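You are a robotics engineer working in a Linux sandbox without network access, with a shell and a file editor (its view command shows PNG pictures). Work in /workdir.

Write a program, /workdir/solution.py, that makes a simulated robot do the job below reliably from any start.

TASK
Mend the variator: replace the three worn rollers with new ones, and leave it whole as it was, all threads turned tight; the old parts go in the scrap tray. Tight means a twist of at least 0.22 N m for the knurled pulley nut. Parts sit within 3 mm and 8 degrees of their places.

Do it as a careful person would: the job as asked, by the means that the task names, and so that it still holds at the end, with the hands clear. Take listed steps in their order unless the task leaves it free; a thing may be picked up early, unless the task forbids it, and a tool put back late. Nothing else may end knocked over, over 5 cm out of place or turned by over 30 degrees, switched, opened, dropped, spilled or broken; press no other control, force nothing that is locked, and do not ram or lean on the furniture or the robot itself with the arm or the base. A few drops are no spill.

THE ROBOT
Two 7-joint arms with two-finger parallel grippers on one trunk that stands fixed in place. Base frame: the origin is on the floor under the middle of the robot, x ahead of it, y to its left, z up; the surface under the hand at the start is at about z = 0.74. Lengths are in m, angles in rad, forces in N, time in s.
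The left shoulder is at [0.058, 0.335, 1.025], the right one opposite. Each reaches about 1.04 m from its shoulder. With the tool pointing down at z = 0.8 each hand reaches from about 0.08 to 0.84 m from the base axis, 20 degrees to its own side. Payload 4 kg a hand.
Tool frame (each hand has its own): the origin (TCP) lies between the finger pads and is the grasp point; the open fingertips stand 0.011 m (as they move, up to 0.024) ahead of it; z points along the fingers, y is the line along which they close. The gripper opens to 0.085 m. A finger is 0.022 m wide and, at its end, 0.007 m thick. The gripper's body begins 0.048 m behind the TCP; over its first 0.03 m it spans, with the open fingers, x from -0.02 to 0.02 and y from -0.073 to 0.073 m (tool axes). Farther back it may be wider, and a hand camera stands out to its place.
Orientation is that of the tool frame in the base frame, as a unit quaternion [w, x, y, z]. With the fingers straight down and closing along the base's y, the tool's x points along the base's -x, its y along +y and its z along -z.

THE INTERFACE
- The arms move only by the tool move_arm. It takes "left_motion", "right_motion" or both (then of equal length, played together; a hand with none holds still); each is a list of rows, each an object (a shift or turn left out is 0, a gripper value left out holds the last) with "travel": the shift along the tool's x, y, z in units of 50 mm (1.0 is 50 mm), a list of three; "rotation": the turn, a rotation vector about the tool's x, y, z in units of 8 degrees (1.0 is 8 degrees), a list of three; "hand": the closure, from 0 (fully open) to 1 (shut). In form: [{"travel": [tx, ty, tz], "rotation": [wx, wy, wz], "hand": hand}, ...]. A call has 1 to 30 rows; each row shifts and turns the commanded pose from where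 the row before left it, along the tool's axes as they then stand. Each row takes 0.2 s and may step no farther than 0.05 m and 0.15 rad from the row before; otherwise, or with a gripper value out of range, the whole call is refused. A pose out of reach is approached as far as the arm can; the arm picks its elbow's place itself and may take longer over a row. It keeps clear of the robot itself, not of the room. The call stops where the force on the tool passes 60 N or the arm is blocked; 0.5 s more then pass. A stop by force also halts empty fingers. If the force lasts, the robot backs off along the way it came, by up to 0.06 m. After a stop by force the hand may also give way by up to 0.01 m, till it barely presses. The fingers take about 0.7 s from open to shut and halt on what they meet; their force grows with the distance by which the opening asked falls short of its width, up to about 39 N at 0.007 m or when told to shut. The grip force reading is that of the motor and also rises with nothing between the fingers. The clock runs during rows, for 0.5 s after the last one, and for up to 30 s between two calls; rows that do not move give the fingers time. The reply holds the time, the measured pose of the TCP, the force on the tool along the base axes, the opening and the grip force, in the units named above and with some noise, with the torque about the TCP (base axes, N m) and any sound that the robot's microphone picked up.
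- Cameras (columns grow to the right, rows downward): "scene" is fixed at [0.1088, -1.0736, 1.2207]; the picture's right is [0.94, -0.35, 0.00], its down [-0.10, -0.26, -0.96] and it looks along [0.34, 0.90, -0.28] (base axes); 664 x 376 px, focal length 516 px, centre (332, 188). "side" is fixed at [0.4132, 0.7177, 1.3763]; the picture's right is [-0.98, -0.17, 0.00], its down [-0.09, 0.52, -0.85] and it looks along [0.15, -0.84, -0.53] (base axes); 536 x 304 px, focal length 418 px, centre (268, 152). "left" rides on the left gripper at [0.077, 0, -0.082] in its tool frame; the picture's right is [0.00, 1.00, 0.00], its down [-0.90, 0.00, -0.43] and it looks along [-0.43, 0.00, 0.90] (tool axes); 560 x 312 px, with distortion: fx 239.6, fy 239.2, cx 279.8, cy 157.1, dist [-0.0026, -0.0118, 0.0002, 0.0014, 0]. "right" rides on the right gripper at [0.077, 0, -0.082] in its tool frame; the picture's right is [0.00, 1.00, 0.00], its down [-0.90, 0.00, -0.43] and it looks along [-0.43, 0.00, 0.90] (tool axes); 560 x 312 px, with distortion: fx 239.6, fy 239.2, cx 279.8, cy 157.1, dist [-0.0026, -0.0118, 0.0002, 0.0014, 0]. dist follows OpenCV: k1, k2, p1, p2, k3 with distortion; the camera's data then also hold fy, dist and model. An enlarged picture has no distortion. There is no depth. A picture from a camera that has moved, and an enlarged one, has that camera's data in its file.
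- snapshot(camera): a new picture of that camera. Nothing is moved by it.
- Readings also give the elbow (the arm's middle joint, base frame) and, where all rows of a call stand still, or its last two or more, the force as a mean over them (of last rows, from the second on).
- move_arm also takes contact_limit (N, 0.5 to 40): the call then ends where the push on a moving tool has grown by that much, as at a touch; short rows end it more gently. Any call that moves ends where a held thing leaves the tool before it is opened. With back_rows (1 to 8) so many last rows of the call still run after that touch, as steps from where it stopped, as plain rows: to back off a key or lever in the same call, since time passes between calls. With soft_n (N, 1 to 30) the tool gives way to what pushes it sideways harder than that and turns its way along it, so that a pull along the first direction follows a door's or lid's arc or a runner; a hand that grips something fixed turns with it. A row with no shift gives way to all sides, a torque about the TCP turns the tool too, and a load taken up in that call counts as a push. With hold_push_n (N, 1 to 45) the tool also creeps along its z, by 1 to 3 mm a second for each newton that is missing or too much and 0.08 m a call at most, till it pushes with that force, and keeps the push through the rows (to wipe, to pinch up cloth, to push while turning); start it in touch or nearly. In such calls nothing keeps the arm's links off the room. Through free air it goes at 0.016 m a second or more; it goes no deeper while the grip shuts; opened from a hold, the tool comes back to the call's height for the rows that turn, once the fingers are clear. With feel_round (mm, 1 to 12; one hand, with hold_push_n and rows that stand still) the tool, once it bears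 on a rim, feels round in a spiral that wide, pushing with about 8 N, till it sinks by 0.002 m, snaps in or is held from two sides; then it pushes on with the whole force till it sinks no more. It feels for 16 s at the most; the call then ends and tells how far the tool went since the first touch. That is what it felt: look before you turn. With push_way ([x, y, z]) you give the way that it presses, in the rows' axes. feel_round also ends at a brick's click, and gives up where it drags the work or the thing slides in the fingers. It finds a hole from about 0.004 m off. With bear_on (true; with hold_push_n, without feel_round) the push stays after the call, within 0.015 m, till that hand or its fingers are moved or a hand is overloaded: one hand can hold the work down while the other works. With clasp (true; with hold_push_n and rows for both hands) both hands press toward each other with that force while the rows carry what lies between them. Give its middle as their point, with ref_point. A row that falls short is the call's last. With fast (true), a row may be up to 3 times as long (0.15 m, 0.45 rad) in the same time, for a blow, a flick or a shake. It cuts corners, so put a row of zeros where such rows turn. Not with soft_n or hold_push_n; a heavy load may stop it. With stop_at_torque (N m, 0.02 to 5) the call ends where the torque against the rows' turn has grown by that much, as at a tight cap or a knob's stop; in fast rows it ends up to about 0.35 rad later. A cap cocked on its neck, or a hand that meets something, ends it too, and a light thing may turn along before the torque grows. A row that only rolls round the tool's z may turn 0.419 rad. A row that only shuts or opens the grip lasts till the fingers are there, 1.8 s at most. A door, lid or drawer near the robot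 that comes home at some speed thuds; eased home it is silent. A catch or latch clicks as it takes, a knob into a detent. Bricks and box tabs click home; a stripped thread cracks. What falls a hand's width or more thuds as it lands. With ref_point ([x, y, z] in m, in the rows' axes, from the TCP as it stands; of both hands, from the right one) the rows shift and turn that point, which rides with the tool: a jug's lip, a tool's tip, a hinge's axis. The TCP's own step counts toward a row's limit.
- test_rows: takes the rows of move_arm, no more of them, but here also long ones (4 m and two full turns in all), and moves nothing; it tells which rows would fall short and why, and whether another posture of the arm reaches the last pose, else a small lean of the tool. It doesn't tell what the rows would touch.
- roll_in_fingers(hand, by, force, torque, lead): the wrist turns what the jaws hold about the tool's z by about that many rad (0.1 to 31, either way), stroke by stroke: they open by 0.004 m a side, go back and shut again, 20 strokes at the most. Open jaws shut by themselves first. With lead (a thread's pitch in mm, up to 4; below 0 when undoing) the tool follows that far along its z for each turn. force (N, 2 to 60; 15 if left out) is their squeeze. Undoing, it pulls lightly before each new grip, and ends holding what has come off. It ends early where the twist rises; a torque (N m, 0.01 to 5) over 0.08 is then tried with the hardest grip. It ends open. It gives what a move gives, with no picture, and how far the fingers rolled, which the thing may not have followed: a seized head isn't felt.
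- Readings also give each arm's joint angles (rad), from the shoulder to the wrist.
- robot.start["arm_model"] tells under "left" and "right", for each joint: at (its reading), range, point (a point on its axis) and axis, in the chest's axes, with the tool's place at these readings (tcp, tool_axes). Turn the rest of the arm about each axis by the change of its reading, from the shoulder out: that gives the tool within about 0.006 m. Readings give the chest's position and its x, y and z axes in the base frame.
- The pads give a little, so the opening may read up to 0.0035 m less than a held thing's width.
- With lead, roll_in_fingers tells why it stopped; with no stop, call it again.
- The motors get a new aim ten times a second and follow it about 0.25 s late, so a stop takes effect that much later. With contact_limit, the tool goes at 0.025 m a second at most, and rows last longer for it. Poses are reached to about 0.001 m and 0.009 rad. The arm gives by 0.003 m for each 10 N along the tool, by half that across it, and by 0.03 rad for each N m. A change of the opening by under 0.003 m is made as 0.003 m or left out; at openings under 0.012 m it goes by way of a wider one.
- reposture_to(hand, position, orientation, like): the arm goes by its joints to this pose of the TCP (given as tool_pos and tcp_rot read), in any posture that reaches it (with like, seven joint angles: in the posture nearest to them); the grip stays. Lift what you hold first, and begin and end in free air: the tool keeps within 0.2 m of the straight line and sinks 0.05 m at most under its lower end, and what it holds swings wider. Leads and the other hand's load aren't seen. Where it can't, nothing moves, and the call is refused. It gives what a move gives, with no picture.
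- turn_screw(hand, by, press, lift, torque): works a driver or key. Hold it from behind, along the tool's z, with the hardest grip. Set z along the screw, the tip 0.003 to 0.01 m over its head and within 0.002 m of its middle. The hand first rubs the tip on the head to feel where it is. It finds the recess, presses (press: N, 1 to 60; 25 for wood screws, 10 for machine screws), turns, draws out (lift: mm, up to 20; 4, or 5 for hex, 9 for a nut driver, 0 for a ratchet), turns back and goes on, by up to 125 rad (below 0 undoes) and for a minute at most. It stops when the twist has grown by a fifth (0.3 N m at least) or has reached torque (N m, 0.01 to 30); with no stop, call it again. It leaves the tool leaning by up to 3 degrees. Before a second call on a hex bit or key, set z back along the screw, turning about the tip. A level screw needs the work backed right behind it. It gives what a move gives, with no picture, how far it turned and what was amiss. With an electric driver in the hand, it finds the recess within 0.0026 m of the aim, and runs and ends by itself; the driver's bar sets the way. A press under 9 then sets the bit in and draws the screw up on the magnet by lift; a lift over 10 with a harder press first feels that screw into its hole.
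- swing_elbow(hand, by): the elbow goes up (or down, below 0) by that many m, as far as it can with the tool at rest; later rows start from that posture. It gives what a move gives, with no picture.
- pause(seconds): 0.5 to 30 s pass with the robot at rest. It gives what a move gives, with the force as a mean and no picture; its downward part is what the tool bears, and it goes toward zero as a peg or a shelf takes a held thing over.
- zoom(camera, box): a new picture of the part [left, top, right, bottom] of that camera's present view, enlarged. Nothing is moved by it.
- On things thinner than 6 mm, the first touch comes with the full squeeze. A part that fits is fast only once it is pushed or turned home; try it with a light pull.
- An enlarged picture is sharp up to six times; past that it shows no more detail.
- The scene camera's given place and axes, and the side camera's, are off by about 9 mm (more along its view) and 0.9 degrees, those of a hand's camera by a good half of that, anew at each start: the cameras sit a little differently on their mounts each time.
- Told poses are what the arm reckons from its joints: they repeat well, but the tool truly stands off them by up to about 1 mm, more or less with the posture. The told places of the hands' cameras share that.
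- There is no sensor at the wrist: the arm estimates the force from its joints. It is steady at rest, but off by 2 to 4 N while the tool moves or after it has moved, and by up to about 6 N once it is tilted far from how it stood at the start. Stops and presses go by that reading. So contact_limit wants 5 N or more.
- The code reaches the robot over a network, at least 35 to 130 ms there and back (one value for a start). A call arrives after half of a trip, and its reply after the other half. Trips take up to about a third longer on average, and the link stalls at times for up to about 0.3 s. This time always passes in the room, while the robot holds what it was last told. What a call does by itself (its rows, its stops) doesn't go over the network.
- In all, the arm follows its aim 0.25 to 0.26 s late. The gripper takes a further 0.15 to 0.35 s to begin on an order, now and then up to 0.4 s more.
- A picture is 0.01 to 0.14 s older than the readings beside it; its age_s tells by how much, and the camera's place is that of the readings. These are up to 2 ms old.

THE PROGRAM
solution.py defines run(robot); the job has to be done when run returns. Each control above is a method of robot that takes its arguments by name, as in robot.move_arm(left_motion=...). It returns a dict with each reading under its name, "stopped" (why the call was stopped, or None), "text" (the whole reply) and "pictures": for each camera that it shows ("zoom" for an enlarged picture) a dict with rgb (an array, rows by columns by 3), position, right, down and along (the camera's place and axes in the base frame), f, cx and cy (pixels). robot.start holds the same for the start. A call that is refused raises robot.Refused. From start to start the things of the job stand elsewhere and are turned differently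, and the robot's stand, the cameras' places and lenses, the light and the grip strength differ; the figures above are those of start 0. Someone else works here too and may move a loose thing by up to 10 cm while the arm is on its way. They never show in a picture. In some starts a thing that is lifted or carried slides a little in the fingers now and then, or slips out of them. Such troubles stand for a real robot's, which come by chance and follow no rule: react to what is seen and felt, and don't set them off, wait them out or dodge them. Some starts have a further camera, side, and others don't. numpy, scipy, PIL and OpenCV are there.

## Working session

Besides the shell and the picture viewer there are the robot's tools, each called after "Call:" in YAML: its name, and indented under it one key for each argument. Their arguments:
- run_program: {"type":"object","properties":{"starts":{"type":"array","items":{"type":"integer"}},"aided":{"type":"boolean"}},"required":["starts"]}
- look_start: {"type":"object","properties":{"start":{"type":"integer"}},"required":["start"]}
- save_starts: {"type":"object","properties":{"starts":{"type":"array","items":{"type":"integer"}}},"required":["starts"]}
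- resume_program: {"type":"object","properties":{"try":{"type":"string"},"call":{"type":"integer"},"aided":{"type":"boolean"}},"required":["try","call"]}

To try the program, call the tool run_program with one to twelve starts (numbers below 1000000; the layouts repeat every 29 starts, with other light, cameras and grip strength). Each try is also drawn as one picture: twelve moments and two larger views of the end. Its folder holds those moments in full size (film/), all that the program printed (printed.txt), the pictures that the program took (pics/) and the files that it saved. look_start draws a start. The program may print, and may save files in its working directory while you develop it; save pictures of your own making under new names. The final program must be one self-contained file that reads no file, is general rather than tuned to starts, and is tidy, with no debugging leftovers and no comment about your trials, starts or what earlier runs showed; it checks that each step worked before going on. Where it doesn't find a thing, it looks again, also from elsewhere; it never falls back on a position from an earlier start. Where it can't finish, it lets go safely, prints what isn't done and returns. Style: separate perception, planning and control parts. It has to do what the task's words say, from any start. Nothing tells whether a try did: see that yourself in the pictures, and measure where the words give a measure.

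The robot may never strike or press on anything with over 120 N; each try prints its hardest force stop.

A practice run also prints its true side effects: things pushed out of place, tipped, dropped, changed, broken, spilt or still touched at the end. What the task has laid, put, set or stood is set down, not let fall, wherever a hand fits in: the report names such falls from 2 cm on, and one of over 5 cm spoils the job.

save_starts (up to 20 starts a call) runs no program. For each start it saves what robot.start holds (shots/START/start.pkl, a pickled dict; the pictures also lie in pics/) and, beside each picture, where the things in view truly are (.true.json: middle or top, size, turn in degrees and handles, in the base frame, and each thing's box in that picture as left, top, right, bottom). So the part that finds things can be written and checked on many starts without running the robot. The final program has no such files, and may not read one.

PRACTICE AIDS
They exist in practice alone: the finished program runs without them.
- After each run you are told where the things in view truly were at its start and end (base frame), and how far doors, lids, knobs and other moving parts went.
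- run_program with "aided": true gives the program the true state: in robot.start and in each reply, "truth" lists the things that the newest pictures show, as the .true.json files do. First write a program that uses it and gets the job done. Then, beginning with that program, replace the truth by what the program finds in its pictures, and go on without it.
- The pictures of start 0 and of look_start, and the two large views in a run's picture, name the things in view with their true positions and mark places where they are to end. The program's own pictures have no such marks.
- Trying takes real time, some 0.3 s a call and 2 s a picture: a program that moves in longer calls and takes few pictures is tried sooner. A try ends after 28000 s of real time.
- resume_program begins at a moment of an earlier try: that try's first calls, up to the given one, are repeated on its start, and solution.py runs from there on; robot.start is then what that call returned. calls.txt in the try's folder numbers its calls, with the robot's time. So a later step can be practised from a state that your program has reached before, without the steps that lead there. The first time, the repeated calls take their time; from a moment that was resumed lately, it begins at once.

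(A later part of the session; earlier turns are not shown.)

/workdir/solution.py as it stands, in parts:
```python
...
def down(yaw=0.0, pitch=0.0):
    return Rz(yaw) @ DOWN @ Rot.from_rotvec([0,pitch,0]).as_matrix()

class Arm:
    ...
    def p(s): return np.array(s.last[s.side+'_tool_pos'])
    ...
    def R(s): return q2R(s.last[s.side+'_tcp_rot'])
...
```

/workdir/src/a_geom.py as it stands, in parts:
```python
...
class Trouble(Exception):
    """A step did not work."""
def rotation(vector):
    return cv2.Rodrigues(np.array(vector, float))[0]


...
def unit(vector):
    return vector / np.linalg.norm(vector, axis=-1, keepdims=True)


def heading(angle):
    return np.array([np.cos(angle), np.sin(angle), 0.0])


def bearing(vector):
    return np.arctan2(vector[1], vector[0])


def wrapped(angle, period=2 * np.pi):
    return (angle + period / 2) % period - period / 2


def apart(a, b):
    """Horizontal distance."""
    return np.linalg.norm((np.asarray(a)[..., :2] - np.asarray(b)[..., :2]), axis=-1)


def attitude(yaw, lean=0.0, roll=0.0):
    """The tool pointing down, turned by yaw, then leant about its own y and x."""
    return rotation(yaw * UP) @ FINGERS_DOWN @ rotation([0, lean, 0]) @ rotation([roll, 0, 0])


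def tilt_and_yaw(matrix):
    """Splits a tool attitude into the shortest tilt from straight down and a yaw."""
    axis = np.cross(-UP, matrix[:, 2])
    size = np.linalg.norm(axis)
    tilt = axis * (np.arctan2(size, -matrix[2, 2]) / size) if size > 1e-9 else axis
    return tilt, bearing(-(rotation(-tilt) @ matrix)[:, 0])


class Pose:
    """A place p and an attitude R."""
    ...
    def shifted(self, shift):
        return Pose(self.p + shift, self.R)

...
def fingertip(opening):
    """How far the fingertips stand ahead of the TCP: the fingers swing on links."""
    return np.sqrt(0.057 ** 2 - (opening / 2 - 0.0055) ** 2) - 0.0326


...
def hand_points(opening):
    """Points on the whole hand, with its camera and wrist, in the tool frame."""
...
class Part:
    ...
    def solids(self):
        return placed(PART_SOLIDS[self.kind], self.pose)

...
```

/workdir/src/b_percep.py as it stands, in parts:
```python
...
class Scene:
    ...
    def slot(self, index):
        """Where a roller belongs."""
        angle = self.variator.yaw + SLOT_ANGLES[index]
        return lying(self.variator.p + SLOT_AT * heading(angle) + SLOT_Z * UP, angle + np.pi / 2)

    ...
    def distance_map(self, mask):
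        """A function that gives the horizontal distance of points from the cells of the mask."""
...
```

View /workdir/m.png

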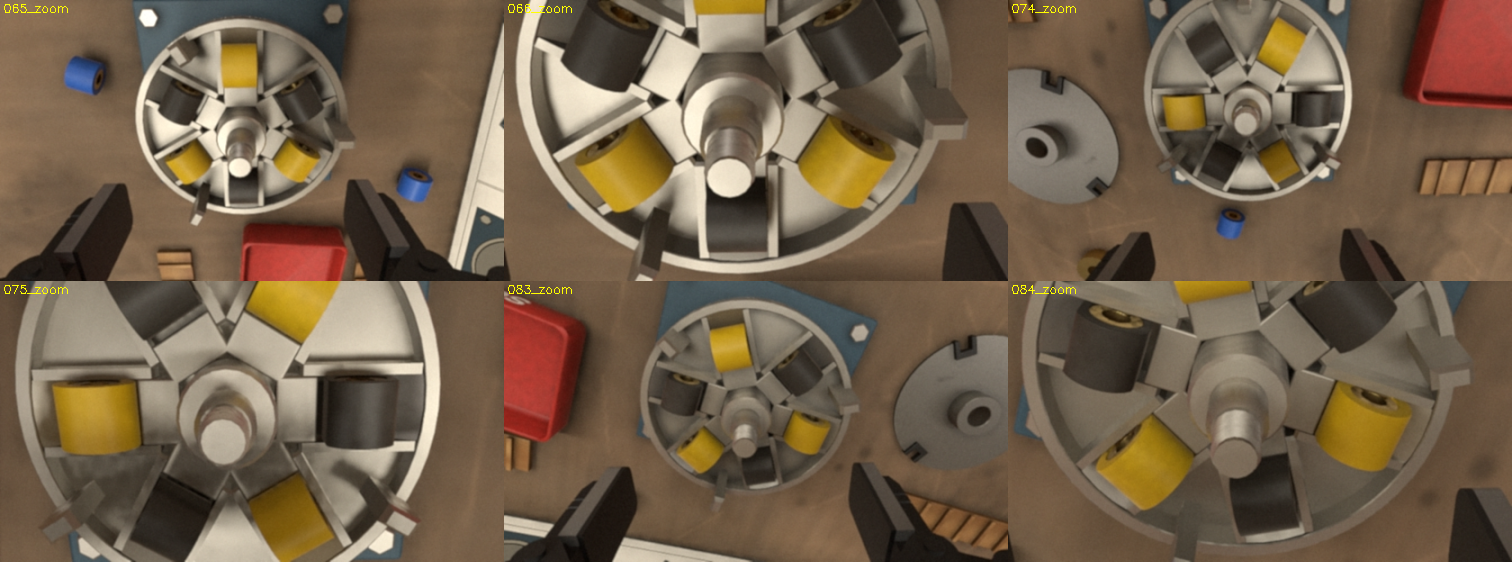

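```bash
cd /workdir; grep -n "roll_in" runs/00[3-9]_start0/solution.py | cut -c1-220; cat runs/005_start0/printed.txt | cut -c1-260 | head -40
cat > src/c_plan.py <<'E'
# ======================================================================================
# Planning: poses within reach and clear of everything, and the ways between them
# ======================================================================================

MOST_STRETCH = 0.726        # from the shoulder to the wrist
TWIST_MARGIN = 0.8          # kept from the ends of the last joint
ROW_TURN = 0.13
HOVER = 0.045               # how far the tool stands back from a grasp to look at it
SIGHT = np.array([-np.sin(0.26), 0, np.cos(0.26)])      # from a hand's camera past its fingers, in tool axes
ENDS_HOLD = np.array([0.0, 1.0, 0.0])                   # the axis of a roller held by its ends, in tool axes
TIP_ABOVE = {"nut": 0.003, "plate": 0.005}              # the fingertips over the underside of a gripped part
WIDTH = {"nut": 2 * NUT_R, "plate": 2 * HUB_R}


@dataclass
class Grasp:
    """Where the tool closes, how wide it comes in, and the width that it closes on."""
    tool: Pose
    opening: float
    width: float

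    @property
    def hover(self):
        return self.tool.shifted(-HOVER * self.tool.R[:, 2])


def flat_grasp(part, yaw):
    """Takes the nut, or the plate by its hub, from above."""
    width = WIDTH[part.kind]
    grip = Pose((TIP_ABOVE[part.kind] + fingertip(width)) * UP, attitude(yaw - part.pose.yaw))
    return Grasp(part.pose @ grip, width + 0.013, width)


def round_axis(axis, hold, spins):
    """Tool attitudes that put hold (in tool axes) along axis. A spin of zero gives the most upright one."""
    def frame(first, second):
        second = unit(second - first * (first @ second))
        return np.stack([first, second, np.cross(first, second)], 1)

    upright = frame(axis, np.array([1e-6, 0, -1])) @ frame(hold, UP).T
    return [rotation(axis * spin) @ upright for spin in spins]


def roller_grasp(centre, matrix, by_ends, offset=0.0, play=0.012):
    """Takes a roller by its ends or across its round side; offset is its place along the tool's x."""
    width, past = (2 * ROLLER_HALF, 0.001) if by_ends else (2 * ROLLER_R, 0.004)
    return Grasp(Pose(centre - matrix @ [offset, 0, fingertip(width) - past], matrix), width + play, width)


def stations(tool):
    """A pose as six numbers that can be blended: place, tilt and yaw."""
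    tilt, yaw = tilt_and_yaw(tool.R)
    return np.array([*tool.p, *tilt[:2], yaw])


def blend(start, end, step):
    """The poses of the rows from one station to another."""
    change = end - start
    count = max(np.linalg.norm(change[:3]) / step, (np.linalg.norm(change[3:5]) + abs(change[5])) / ROW_TURN)
    return [Pose(s[:3], rotation([*s[3:5], 0]) @ attitude(s[5]))
            for s in np.linspace(start, end, int(count) + 2)[1:]]


def line(start, goal, step):
    """The poses of the rows straight to a goal, turning the short way."""
    start, end = stations(start), stations(goal)
    end[5] = start[5] + wrapped(end[5] - start[5])
    return blend(start, end, step)


class Reach:
    """What one arm can reach with its elbow up."""

    def __init__(self, model, chest):
        self.shoulder, elbow, wrist, tcp = chest([*(model["point"][i] for i in (1, 3, 5)), model["tcp"]])
        self.upper, self.fore, self.hand = np.linalg.norm([elbow - self.shoulder, wrist - elbow, tcp - wrist], axis=1)

    def azimuth(self, point):
        return bearing(point - self.shoulder)

    def to_wrist(self, tool):
        return tool([0, 0, -self.hand]) - self.shoulder

    def limbs(self, tool):
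        """The directions of the upper arm and the forearm."""
        wrist = self.to_wrist(tool)
        length, way = np.linalg.norm(wrist), unit(wrist)
        along = (self.upper ** 2 - self.fore ** 2 + length ** 2) / (2 * length)
        elbow = along * way + np.sqrt(max(self.upper ** 2 - along ** 2, 1e-6)) * unit(UP - way * way[2])
        return unit(elbow), unit(wrist - elbow)

    def twist(self, tool):
        """The roll of the last joint, from 0 to 2 pi between its ends."""
        return bearing(-self.limbs(tool)[1] @ tool.R) % (2 * np.pi)

    def allows(self, tool):
        if not 0.3 < np.linalg.norm(self.to_wrist(tool)) < MOST_STRETCH:
            return False
        upper, fore = self.limbs(tool)
        bend = np.cross(fore, tool.R[:, 2])
        return (fore @ tool.R[:, 2] > -0.35 and bend @ unit(np.cross(upper, fore)) > 0.2
                and abs(self.twist(tool) - np.pi) < np.pi - TWIST_MARGIN)

    def tilted(self, tool, angle):
        """The tool turned about its TCP to point away from the shoulder."""
        return Pose(tool.p, rotation(angle * heading(self.azimuth(tool.p) - np.pi / 2)) @ tool.R)

    def raised(self, tool, height):
        """The tool lifted to the height, and tilted as far as it takes to stay in reach."""
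        tool = Pose([*tool.p[:2], max(height, tool.p[2])], tool.R)
        for _ in range(30):
            if np.linalg.norm(self.to_wrist(tool)) < MOST_STRETCH + 0.002:
                break
            tool = self.tilted(tool, 0.02)
        return tool

    def facing(self, point, twist=np.pi):
        """The yaw that gives a hanging tool this twist at the point."""
        return self.azimuth(point) + twist


class Planner:
    """Chooses poses and routes for one arm in the scene."""

    def __init__(self, scene, reach, eye):
        self.scene, self.reach, self.eye = scene, reach, eye

    def gap(self, points, but=None):
        """How near the points come to anything that stands on the bench."""
        scene = self.scene
        over_cradles = np.hypot(scene.to_cradles(points), np.maximum(points[:, 2] - scene.bench_z - CRADLE_TOP, 0))
        gaps = [0.05, over_cradles.min()]
        for solid in scene.solids(but):
            near = points[(abs(points - solid.pose.p) < np.linalg.norm(solid.half) + 0.05).all(1)]
            gaps.append(solid.gap(near).min(initial=1.0))
        return min(gaps)

    def room(self, poses, opening, held=None, but=None, over_bench=0.0):
        """How near the hand and its load come to anything; the bench counts as that much higher."""
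        shape = hand_points(round(opening, 3))
        shape = np.vstack([shape, held.points]) if held else shape
        points = np.vstack([pose(shape) for pose in poses])
        return min(self.gap(points, but), points[:, 2].min() - self.scene.bench_z - over_bench)

    def route(self, tool, twist, goal, opening, held, step):
        """The rows' poses up, across and down to the goal, as low as is safe."""
        swing = self.reach.twist(goal) - twist + wrapped(self.reach.azimuth(goal.p) - self.reach.azimuth(tool.p))
        at_ends = min(0.006, self.room([tool, goal], opening, held) - 0.001)
        for height in self.scene.bench_z + np.arange(0.05, 0.33, 0.015):
            corners = [stations(p) for p in (tool, self.reach.raised(tool, height), self.reach.raised(goal, height), goal)]
            for before, corner, turn in zip(corners, corners[1:], (0, swing, 0)):
                corner[5] = before[5] + turn + wrapped(corner[5] - before[5] - turn)
            legs = list(zip(corners, corners[1:]))
            if (self.room(blend(*legs[1], 0.015), opening, held, over_bench=0.022) > 0.011
                    and self.room(blend(*legs[0], 0.015) + blend(*legs[2], 0.015), opening, held) > at_ends):
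                rows = [blend(*leg, step) for leg in legs if abs(leg[1] - leg[0]).max() > 1e-4]
                return [pose for leg in rows for pose in leg + leg[-1:]]
        raise Trouble("there is no clear way for the hand")

    # ---- Where to look from

    def viewpoints(self, point, distance, twists, opening, held=None, tilts=np.radians([0, 8, 16, 24, 32, 42])):
        """For each twist in turn, the least tilted pose from which the camera sees the point."""
        for twist in twists:
            for tilt in tilts:
                matrix = self.reach.tilted(Pose(point, attitude(self.reach.facing(point, twist))), tilt).R
                tool = Pose(point - matrix @ (self.eye.mount.p + distance * SIGHT), matrix)
                ray = point + np.outer(np.linspace(0.035, distance, 20), -matrix @ SIGHT)
                if (self.reach.allows(tool) and self.room([tool], opening, held, over_bench=0.025) > 0.02
                        and self.gap(ray) > 0.012):
                    yield tool
                    break

    def viewpoint(self, point, distance, twist, opening, held=None):
        """The pose that sees the point with the twist nearest to the given one, or None."""
        twists = sorted(np.linspace(1, 2 * np.pi - 1, 11), key=lambda t: abs(t - twist))
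        return next(self.viewpoints(point, distance, twists, opening, held), None)

    # ---- Where to grip

    def slot_grasp(self, slot, play=0.005):
        """Holds a roller in its channel, a little inward, where the fingers clear the posts."""
        outward = unit((slot.p - self.scene.variator.p) * [1, 1, 0])
        for lean in np.radians([0, 2, 4, 6, 8]):
            grasps = [roller_grasp(slot.p, matrix, True, 0.002 * np.sign(matrix[:, 0] @ outward), play)
                      for sign in (1, -1) for matrix in round_axis(sign * slot.R[:, 2], ENDS_HOLD, (lean, -lean))]
            grasps = [grasp for grasp in grasps if self.reach.allows(grasp.tool) and self.reach.allows(grasp.hover)]
            if grasps:
                return min(grasps, key=lambda grasp: abs(self.reach.twist(grasp.tool) - np.pi))
        raise Trouble("a channel is out of reach")

    def best_grasp(self, part, grasps, least_room):
        """The grasp that is upright and has room, if there is one."""
        best, lowest = None, np.inf
        for grasp in sorted(grasps, key=lambda grasp: grasp.tool.tilt):
            cost = grasp.tool.tilt
            if cost < lowest and self.reach.allows(grasp.tool) and self.reach.allows(grasp.hover):
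                room = self.room(line(grasp.hover, grasp.tool, 0.016), grasp.opening, but=part)
                cost += 60 * max(0.0, 0.008 - room) + 0.05 * abs(self.reach.twist(grasp.tool) - np.pi)
                if room > least_room and cost < lowest:
                    best, lowest = grasp, cost
        return best

    def ends_grasp(self, roller, offset=0.0, least_room=0.003):
        spins = np.radians(np.arange(-40, 41, 5))
        matrices = [m for sign in (1, -1) for m in round_axis(sign * roller.pose.R[:, 2], ENDS_HOLD, spins)]
        return self.best_grasp(roller, [roller_grasp(roller.pose.p, matrix, True, offset, play) for matrix in matrices
                                        for play in (0.012, 0.007) if matrix[2, 2] < -0.7], least_room)

    def side_grasp(self, roller, least_room=0.0015):
        """Takes a roller across. One that stands is taken at a slant, so that it can be laid down."""
        standing = roller.pose.tilt < 0.5
        slants = np.radians([-45, 45] if standing else np.arange(-40, 41, 8))
        spins = np.radians(np.arange(0, 360, 15) if standing else np.arange(-16, 17, 8))
        matrices = [matrix for sign in (1, -1) for slant in slants
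                    for matrix in round_axis(sign * roller.pose.R[:, 2], np.array([np.cos(slant), 0, np.sin(slant)]), spins)]
        return self.best_grasp(roller, [roller_grasp(roller.pose.p + 0.002 * standing * UP, matrix, False, 0.0, play)
                                        for matrix in matrices for play in (0.012, 0.007) if matrix[2, 2] < -0.65],
                               least_room)

    # ---- Where to put down

    def resting(self, held, point, tool):
        """Tool poses that rest the held part on the point, the most upright and least turned first."""
        present = (tool @ held.pose).yaw
        if held.kind in WIDTH:
            matrices = [rotation((present + turn) * UP) @ held.pose.R.T for turn in np.arange(12) * np.pi / 6]
        else:
            point = point + ROLLER_R * UP
            matrices = [matrix for yaw in np.arange(16) * np.pi / 8
                        for matrix in round_axis(heading(yaw), held.pose.R[:, 2], np.radians(np.arange(-28, 29, 7)))]
        poses = [Pose(point - matrix @ held.pose.p, matrix) for matrix in matrices]
        poses = [pose for pose in poses if self.reach.allows(pose) and self.reach.allows(pose.shifted(0.03 * UP))]
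        return sorted(poses, key=lambda pose: pose.tilt + 0.04 * abs(self.reach.twist(pose) - self.reach.twist(tool))
                      + 0.06 * abs(self.reach.twist(pose) - np.pi))

    def free_spot(self, held, tool, opening, taker):
        """The tool pose that sets the held part down on bare bench, where the taker's arm can pick it up."""
        scene = self.scene
        radius = PLATE_R if held.kind == "plate" else NUT_R
        points = scene.cells[::4, ::4].reshape(-1, 3) * [1, 1, 0] + scene.bench_z * UP
        free = scene.distance_map(~scene.bare)(points) - radius
        points, free = points[free > 0.012], free[free > 0.012]
        for solid in scene.solids():
            free = np.minimum(free, solid.gap(points + 0.01 * UP) - radius - 0.015)
        stretch = apart(points, taker.shoulder)
        cost = (apart(points, scene.variator.p) + 0.3 * apart(points, tool.p) + 6 * np.maximum(0.045 - free, 0)
                + 3 * np.maximum(abs(stretch - 0.56) - 0.08, 0))
        for index in np.argsort(cost)[:400]:
            if free[index] > 0 and abs(stretch[index] - 0.55) < 0.14:
                for pose in self.resting(held, points[index], tool)[:4]:
                    if self.room([pose], opening) > 0.002:
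                        return pose
        raise Trouble(f"there is no free spot for the {held.kind}")

    def tray_spot(self, held, tool, opening):
        """The tool pose that lays the held roller in the tray, clear of its walls and of the others."""
        tray, best, lowest = self.scene.tray, None, np.inf
        for x, y in product(np.linspace(-0.042, 0.042, 7), np.linspace(-0.02, 0.02, 3)):
            point = tray([x, y, TRAY_FLOOR])
            for pose in self.resting(held, point, tool)[:8]:
                if pose.tilt < lowest:
                    room = self.room(line(pose.shifted(0.03 * UP), pose, 0.016), opening, held)
                    cost = pose.tilt + 150 * max(0.0, 0.004 - room) + 0.5 * apart(point, tool.p)
                    if room > 0.001 and cost < lowest:
                        best, lowest = pose, cost
        if best is None:
            raise Trouble("the tray is out of reach")
        return best
E
```

```text
runs/004_start0/solution.py:58:        r=robot.roll_in_fingers(hand='left',by=-12,force=30,torque=1.0,lead=-1.5); st['last']=r
runs/005_start0/solution.py:55:        r=robot.roll_in_fingers(hand='left',by=-6,force=15,lead=-1.25); st['last']=r
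dict_keys(['stopped', 'text', 'time', 'left_tool_pos', 'left_tcp_rot', 'left_contact_force', 'left_mean force', 'left_wrist_torque', 'left_grip_width', 'left_grasp_force', 'left_joint angles', 'left_elbow', 'right_tool_pos', 'right_tcp_rot', 'right_contact_for
   t 253.2 p [0.6592, 0.0601, 0.8581] F [0.7, -1.7, 0.0] T [0.22, 0.1, 0.07] w 0.0504 g 0.0 None
     ['fingers rolled: -6.004', 'strokes: 5']
     TRUE knurled pulley nut [0.66, 0.06, 0.845] 132.0 0
   t 274.3 p [0.6593, 0.0599, 0.8642] F [0.3, -1.6, -0.8] T [0.18, 0.06, 0.01] w 0.0312 g 38.9 it has come off its thread and is still held
     ['fingers rolled: -4.538', 'strokes: 2', 'stopped: it has come off its thread and is still held']
     TRUE knurled pulley nut [0.66, 0.06, 0.851] 32.0 2
   t 275.3 p [0.6593, 0.0596, 0.905] F [0.8, -1.9, -0.5] T [0.09, 0.13, 0.03] w 0.0312 g 38.6 None
```

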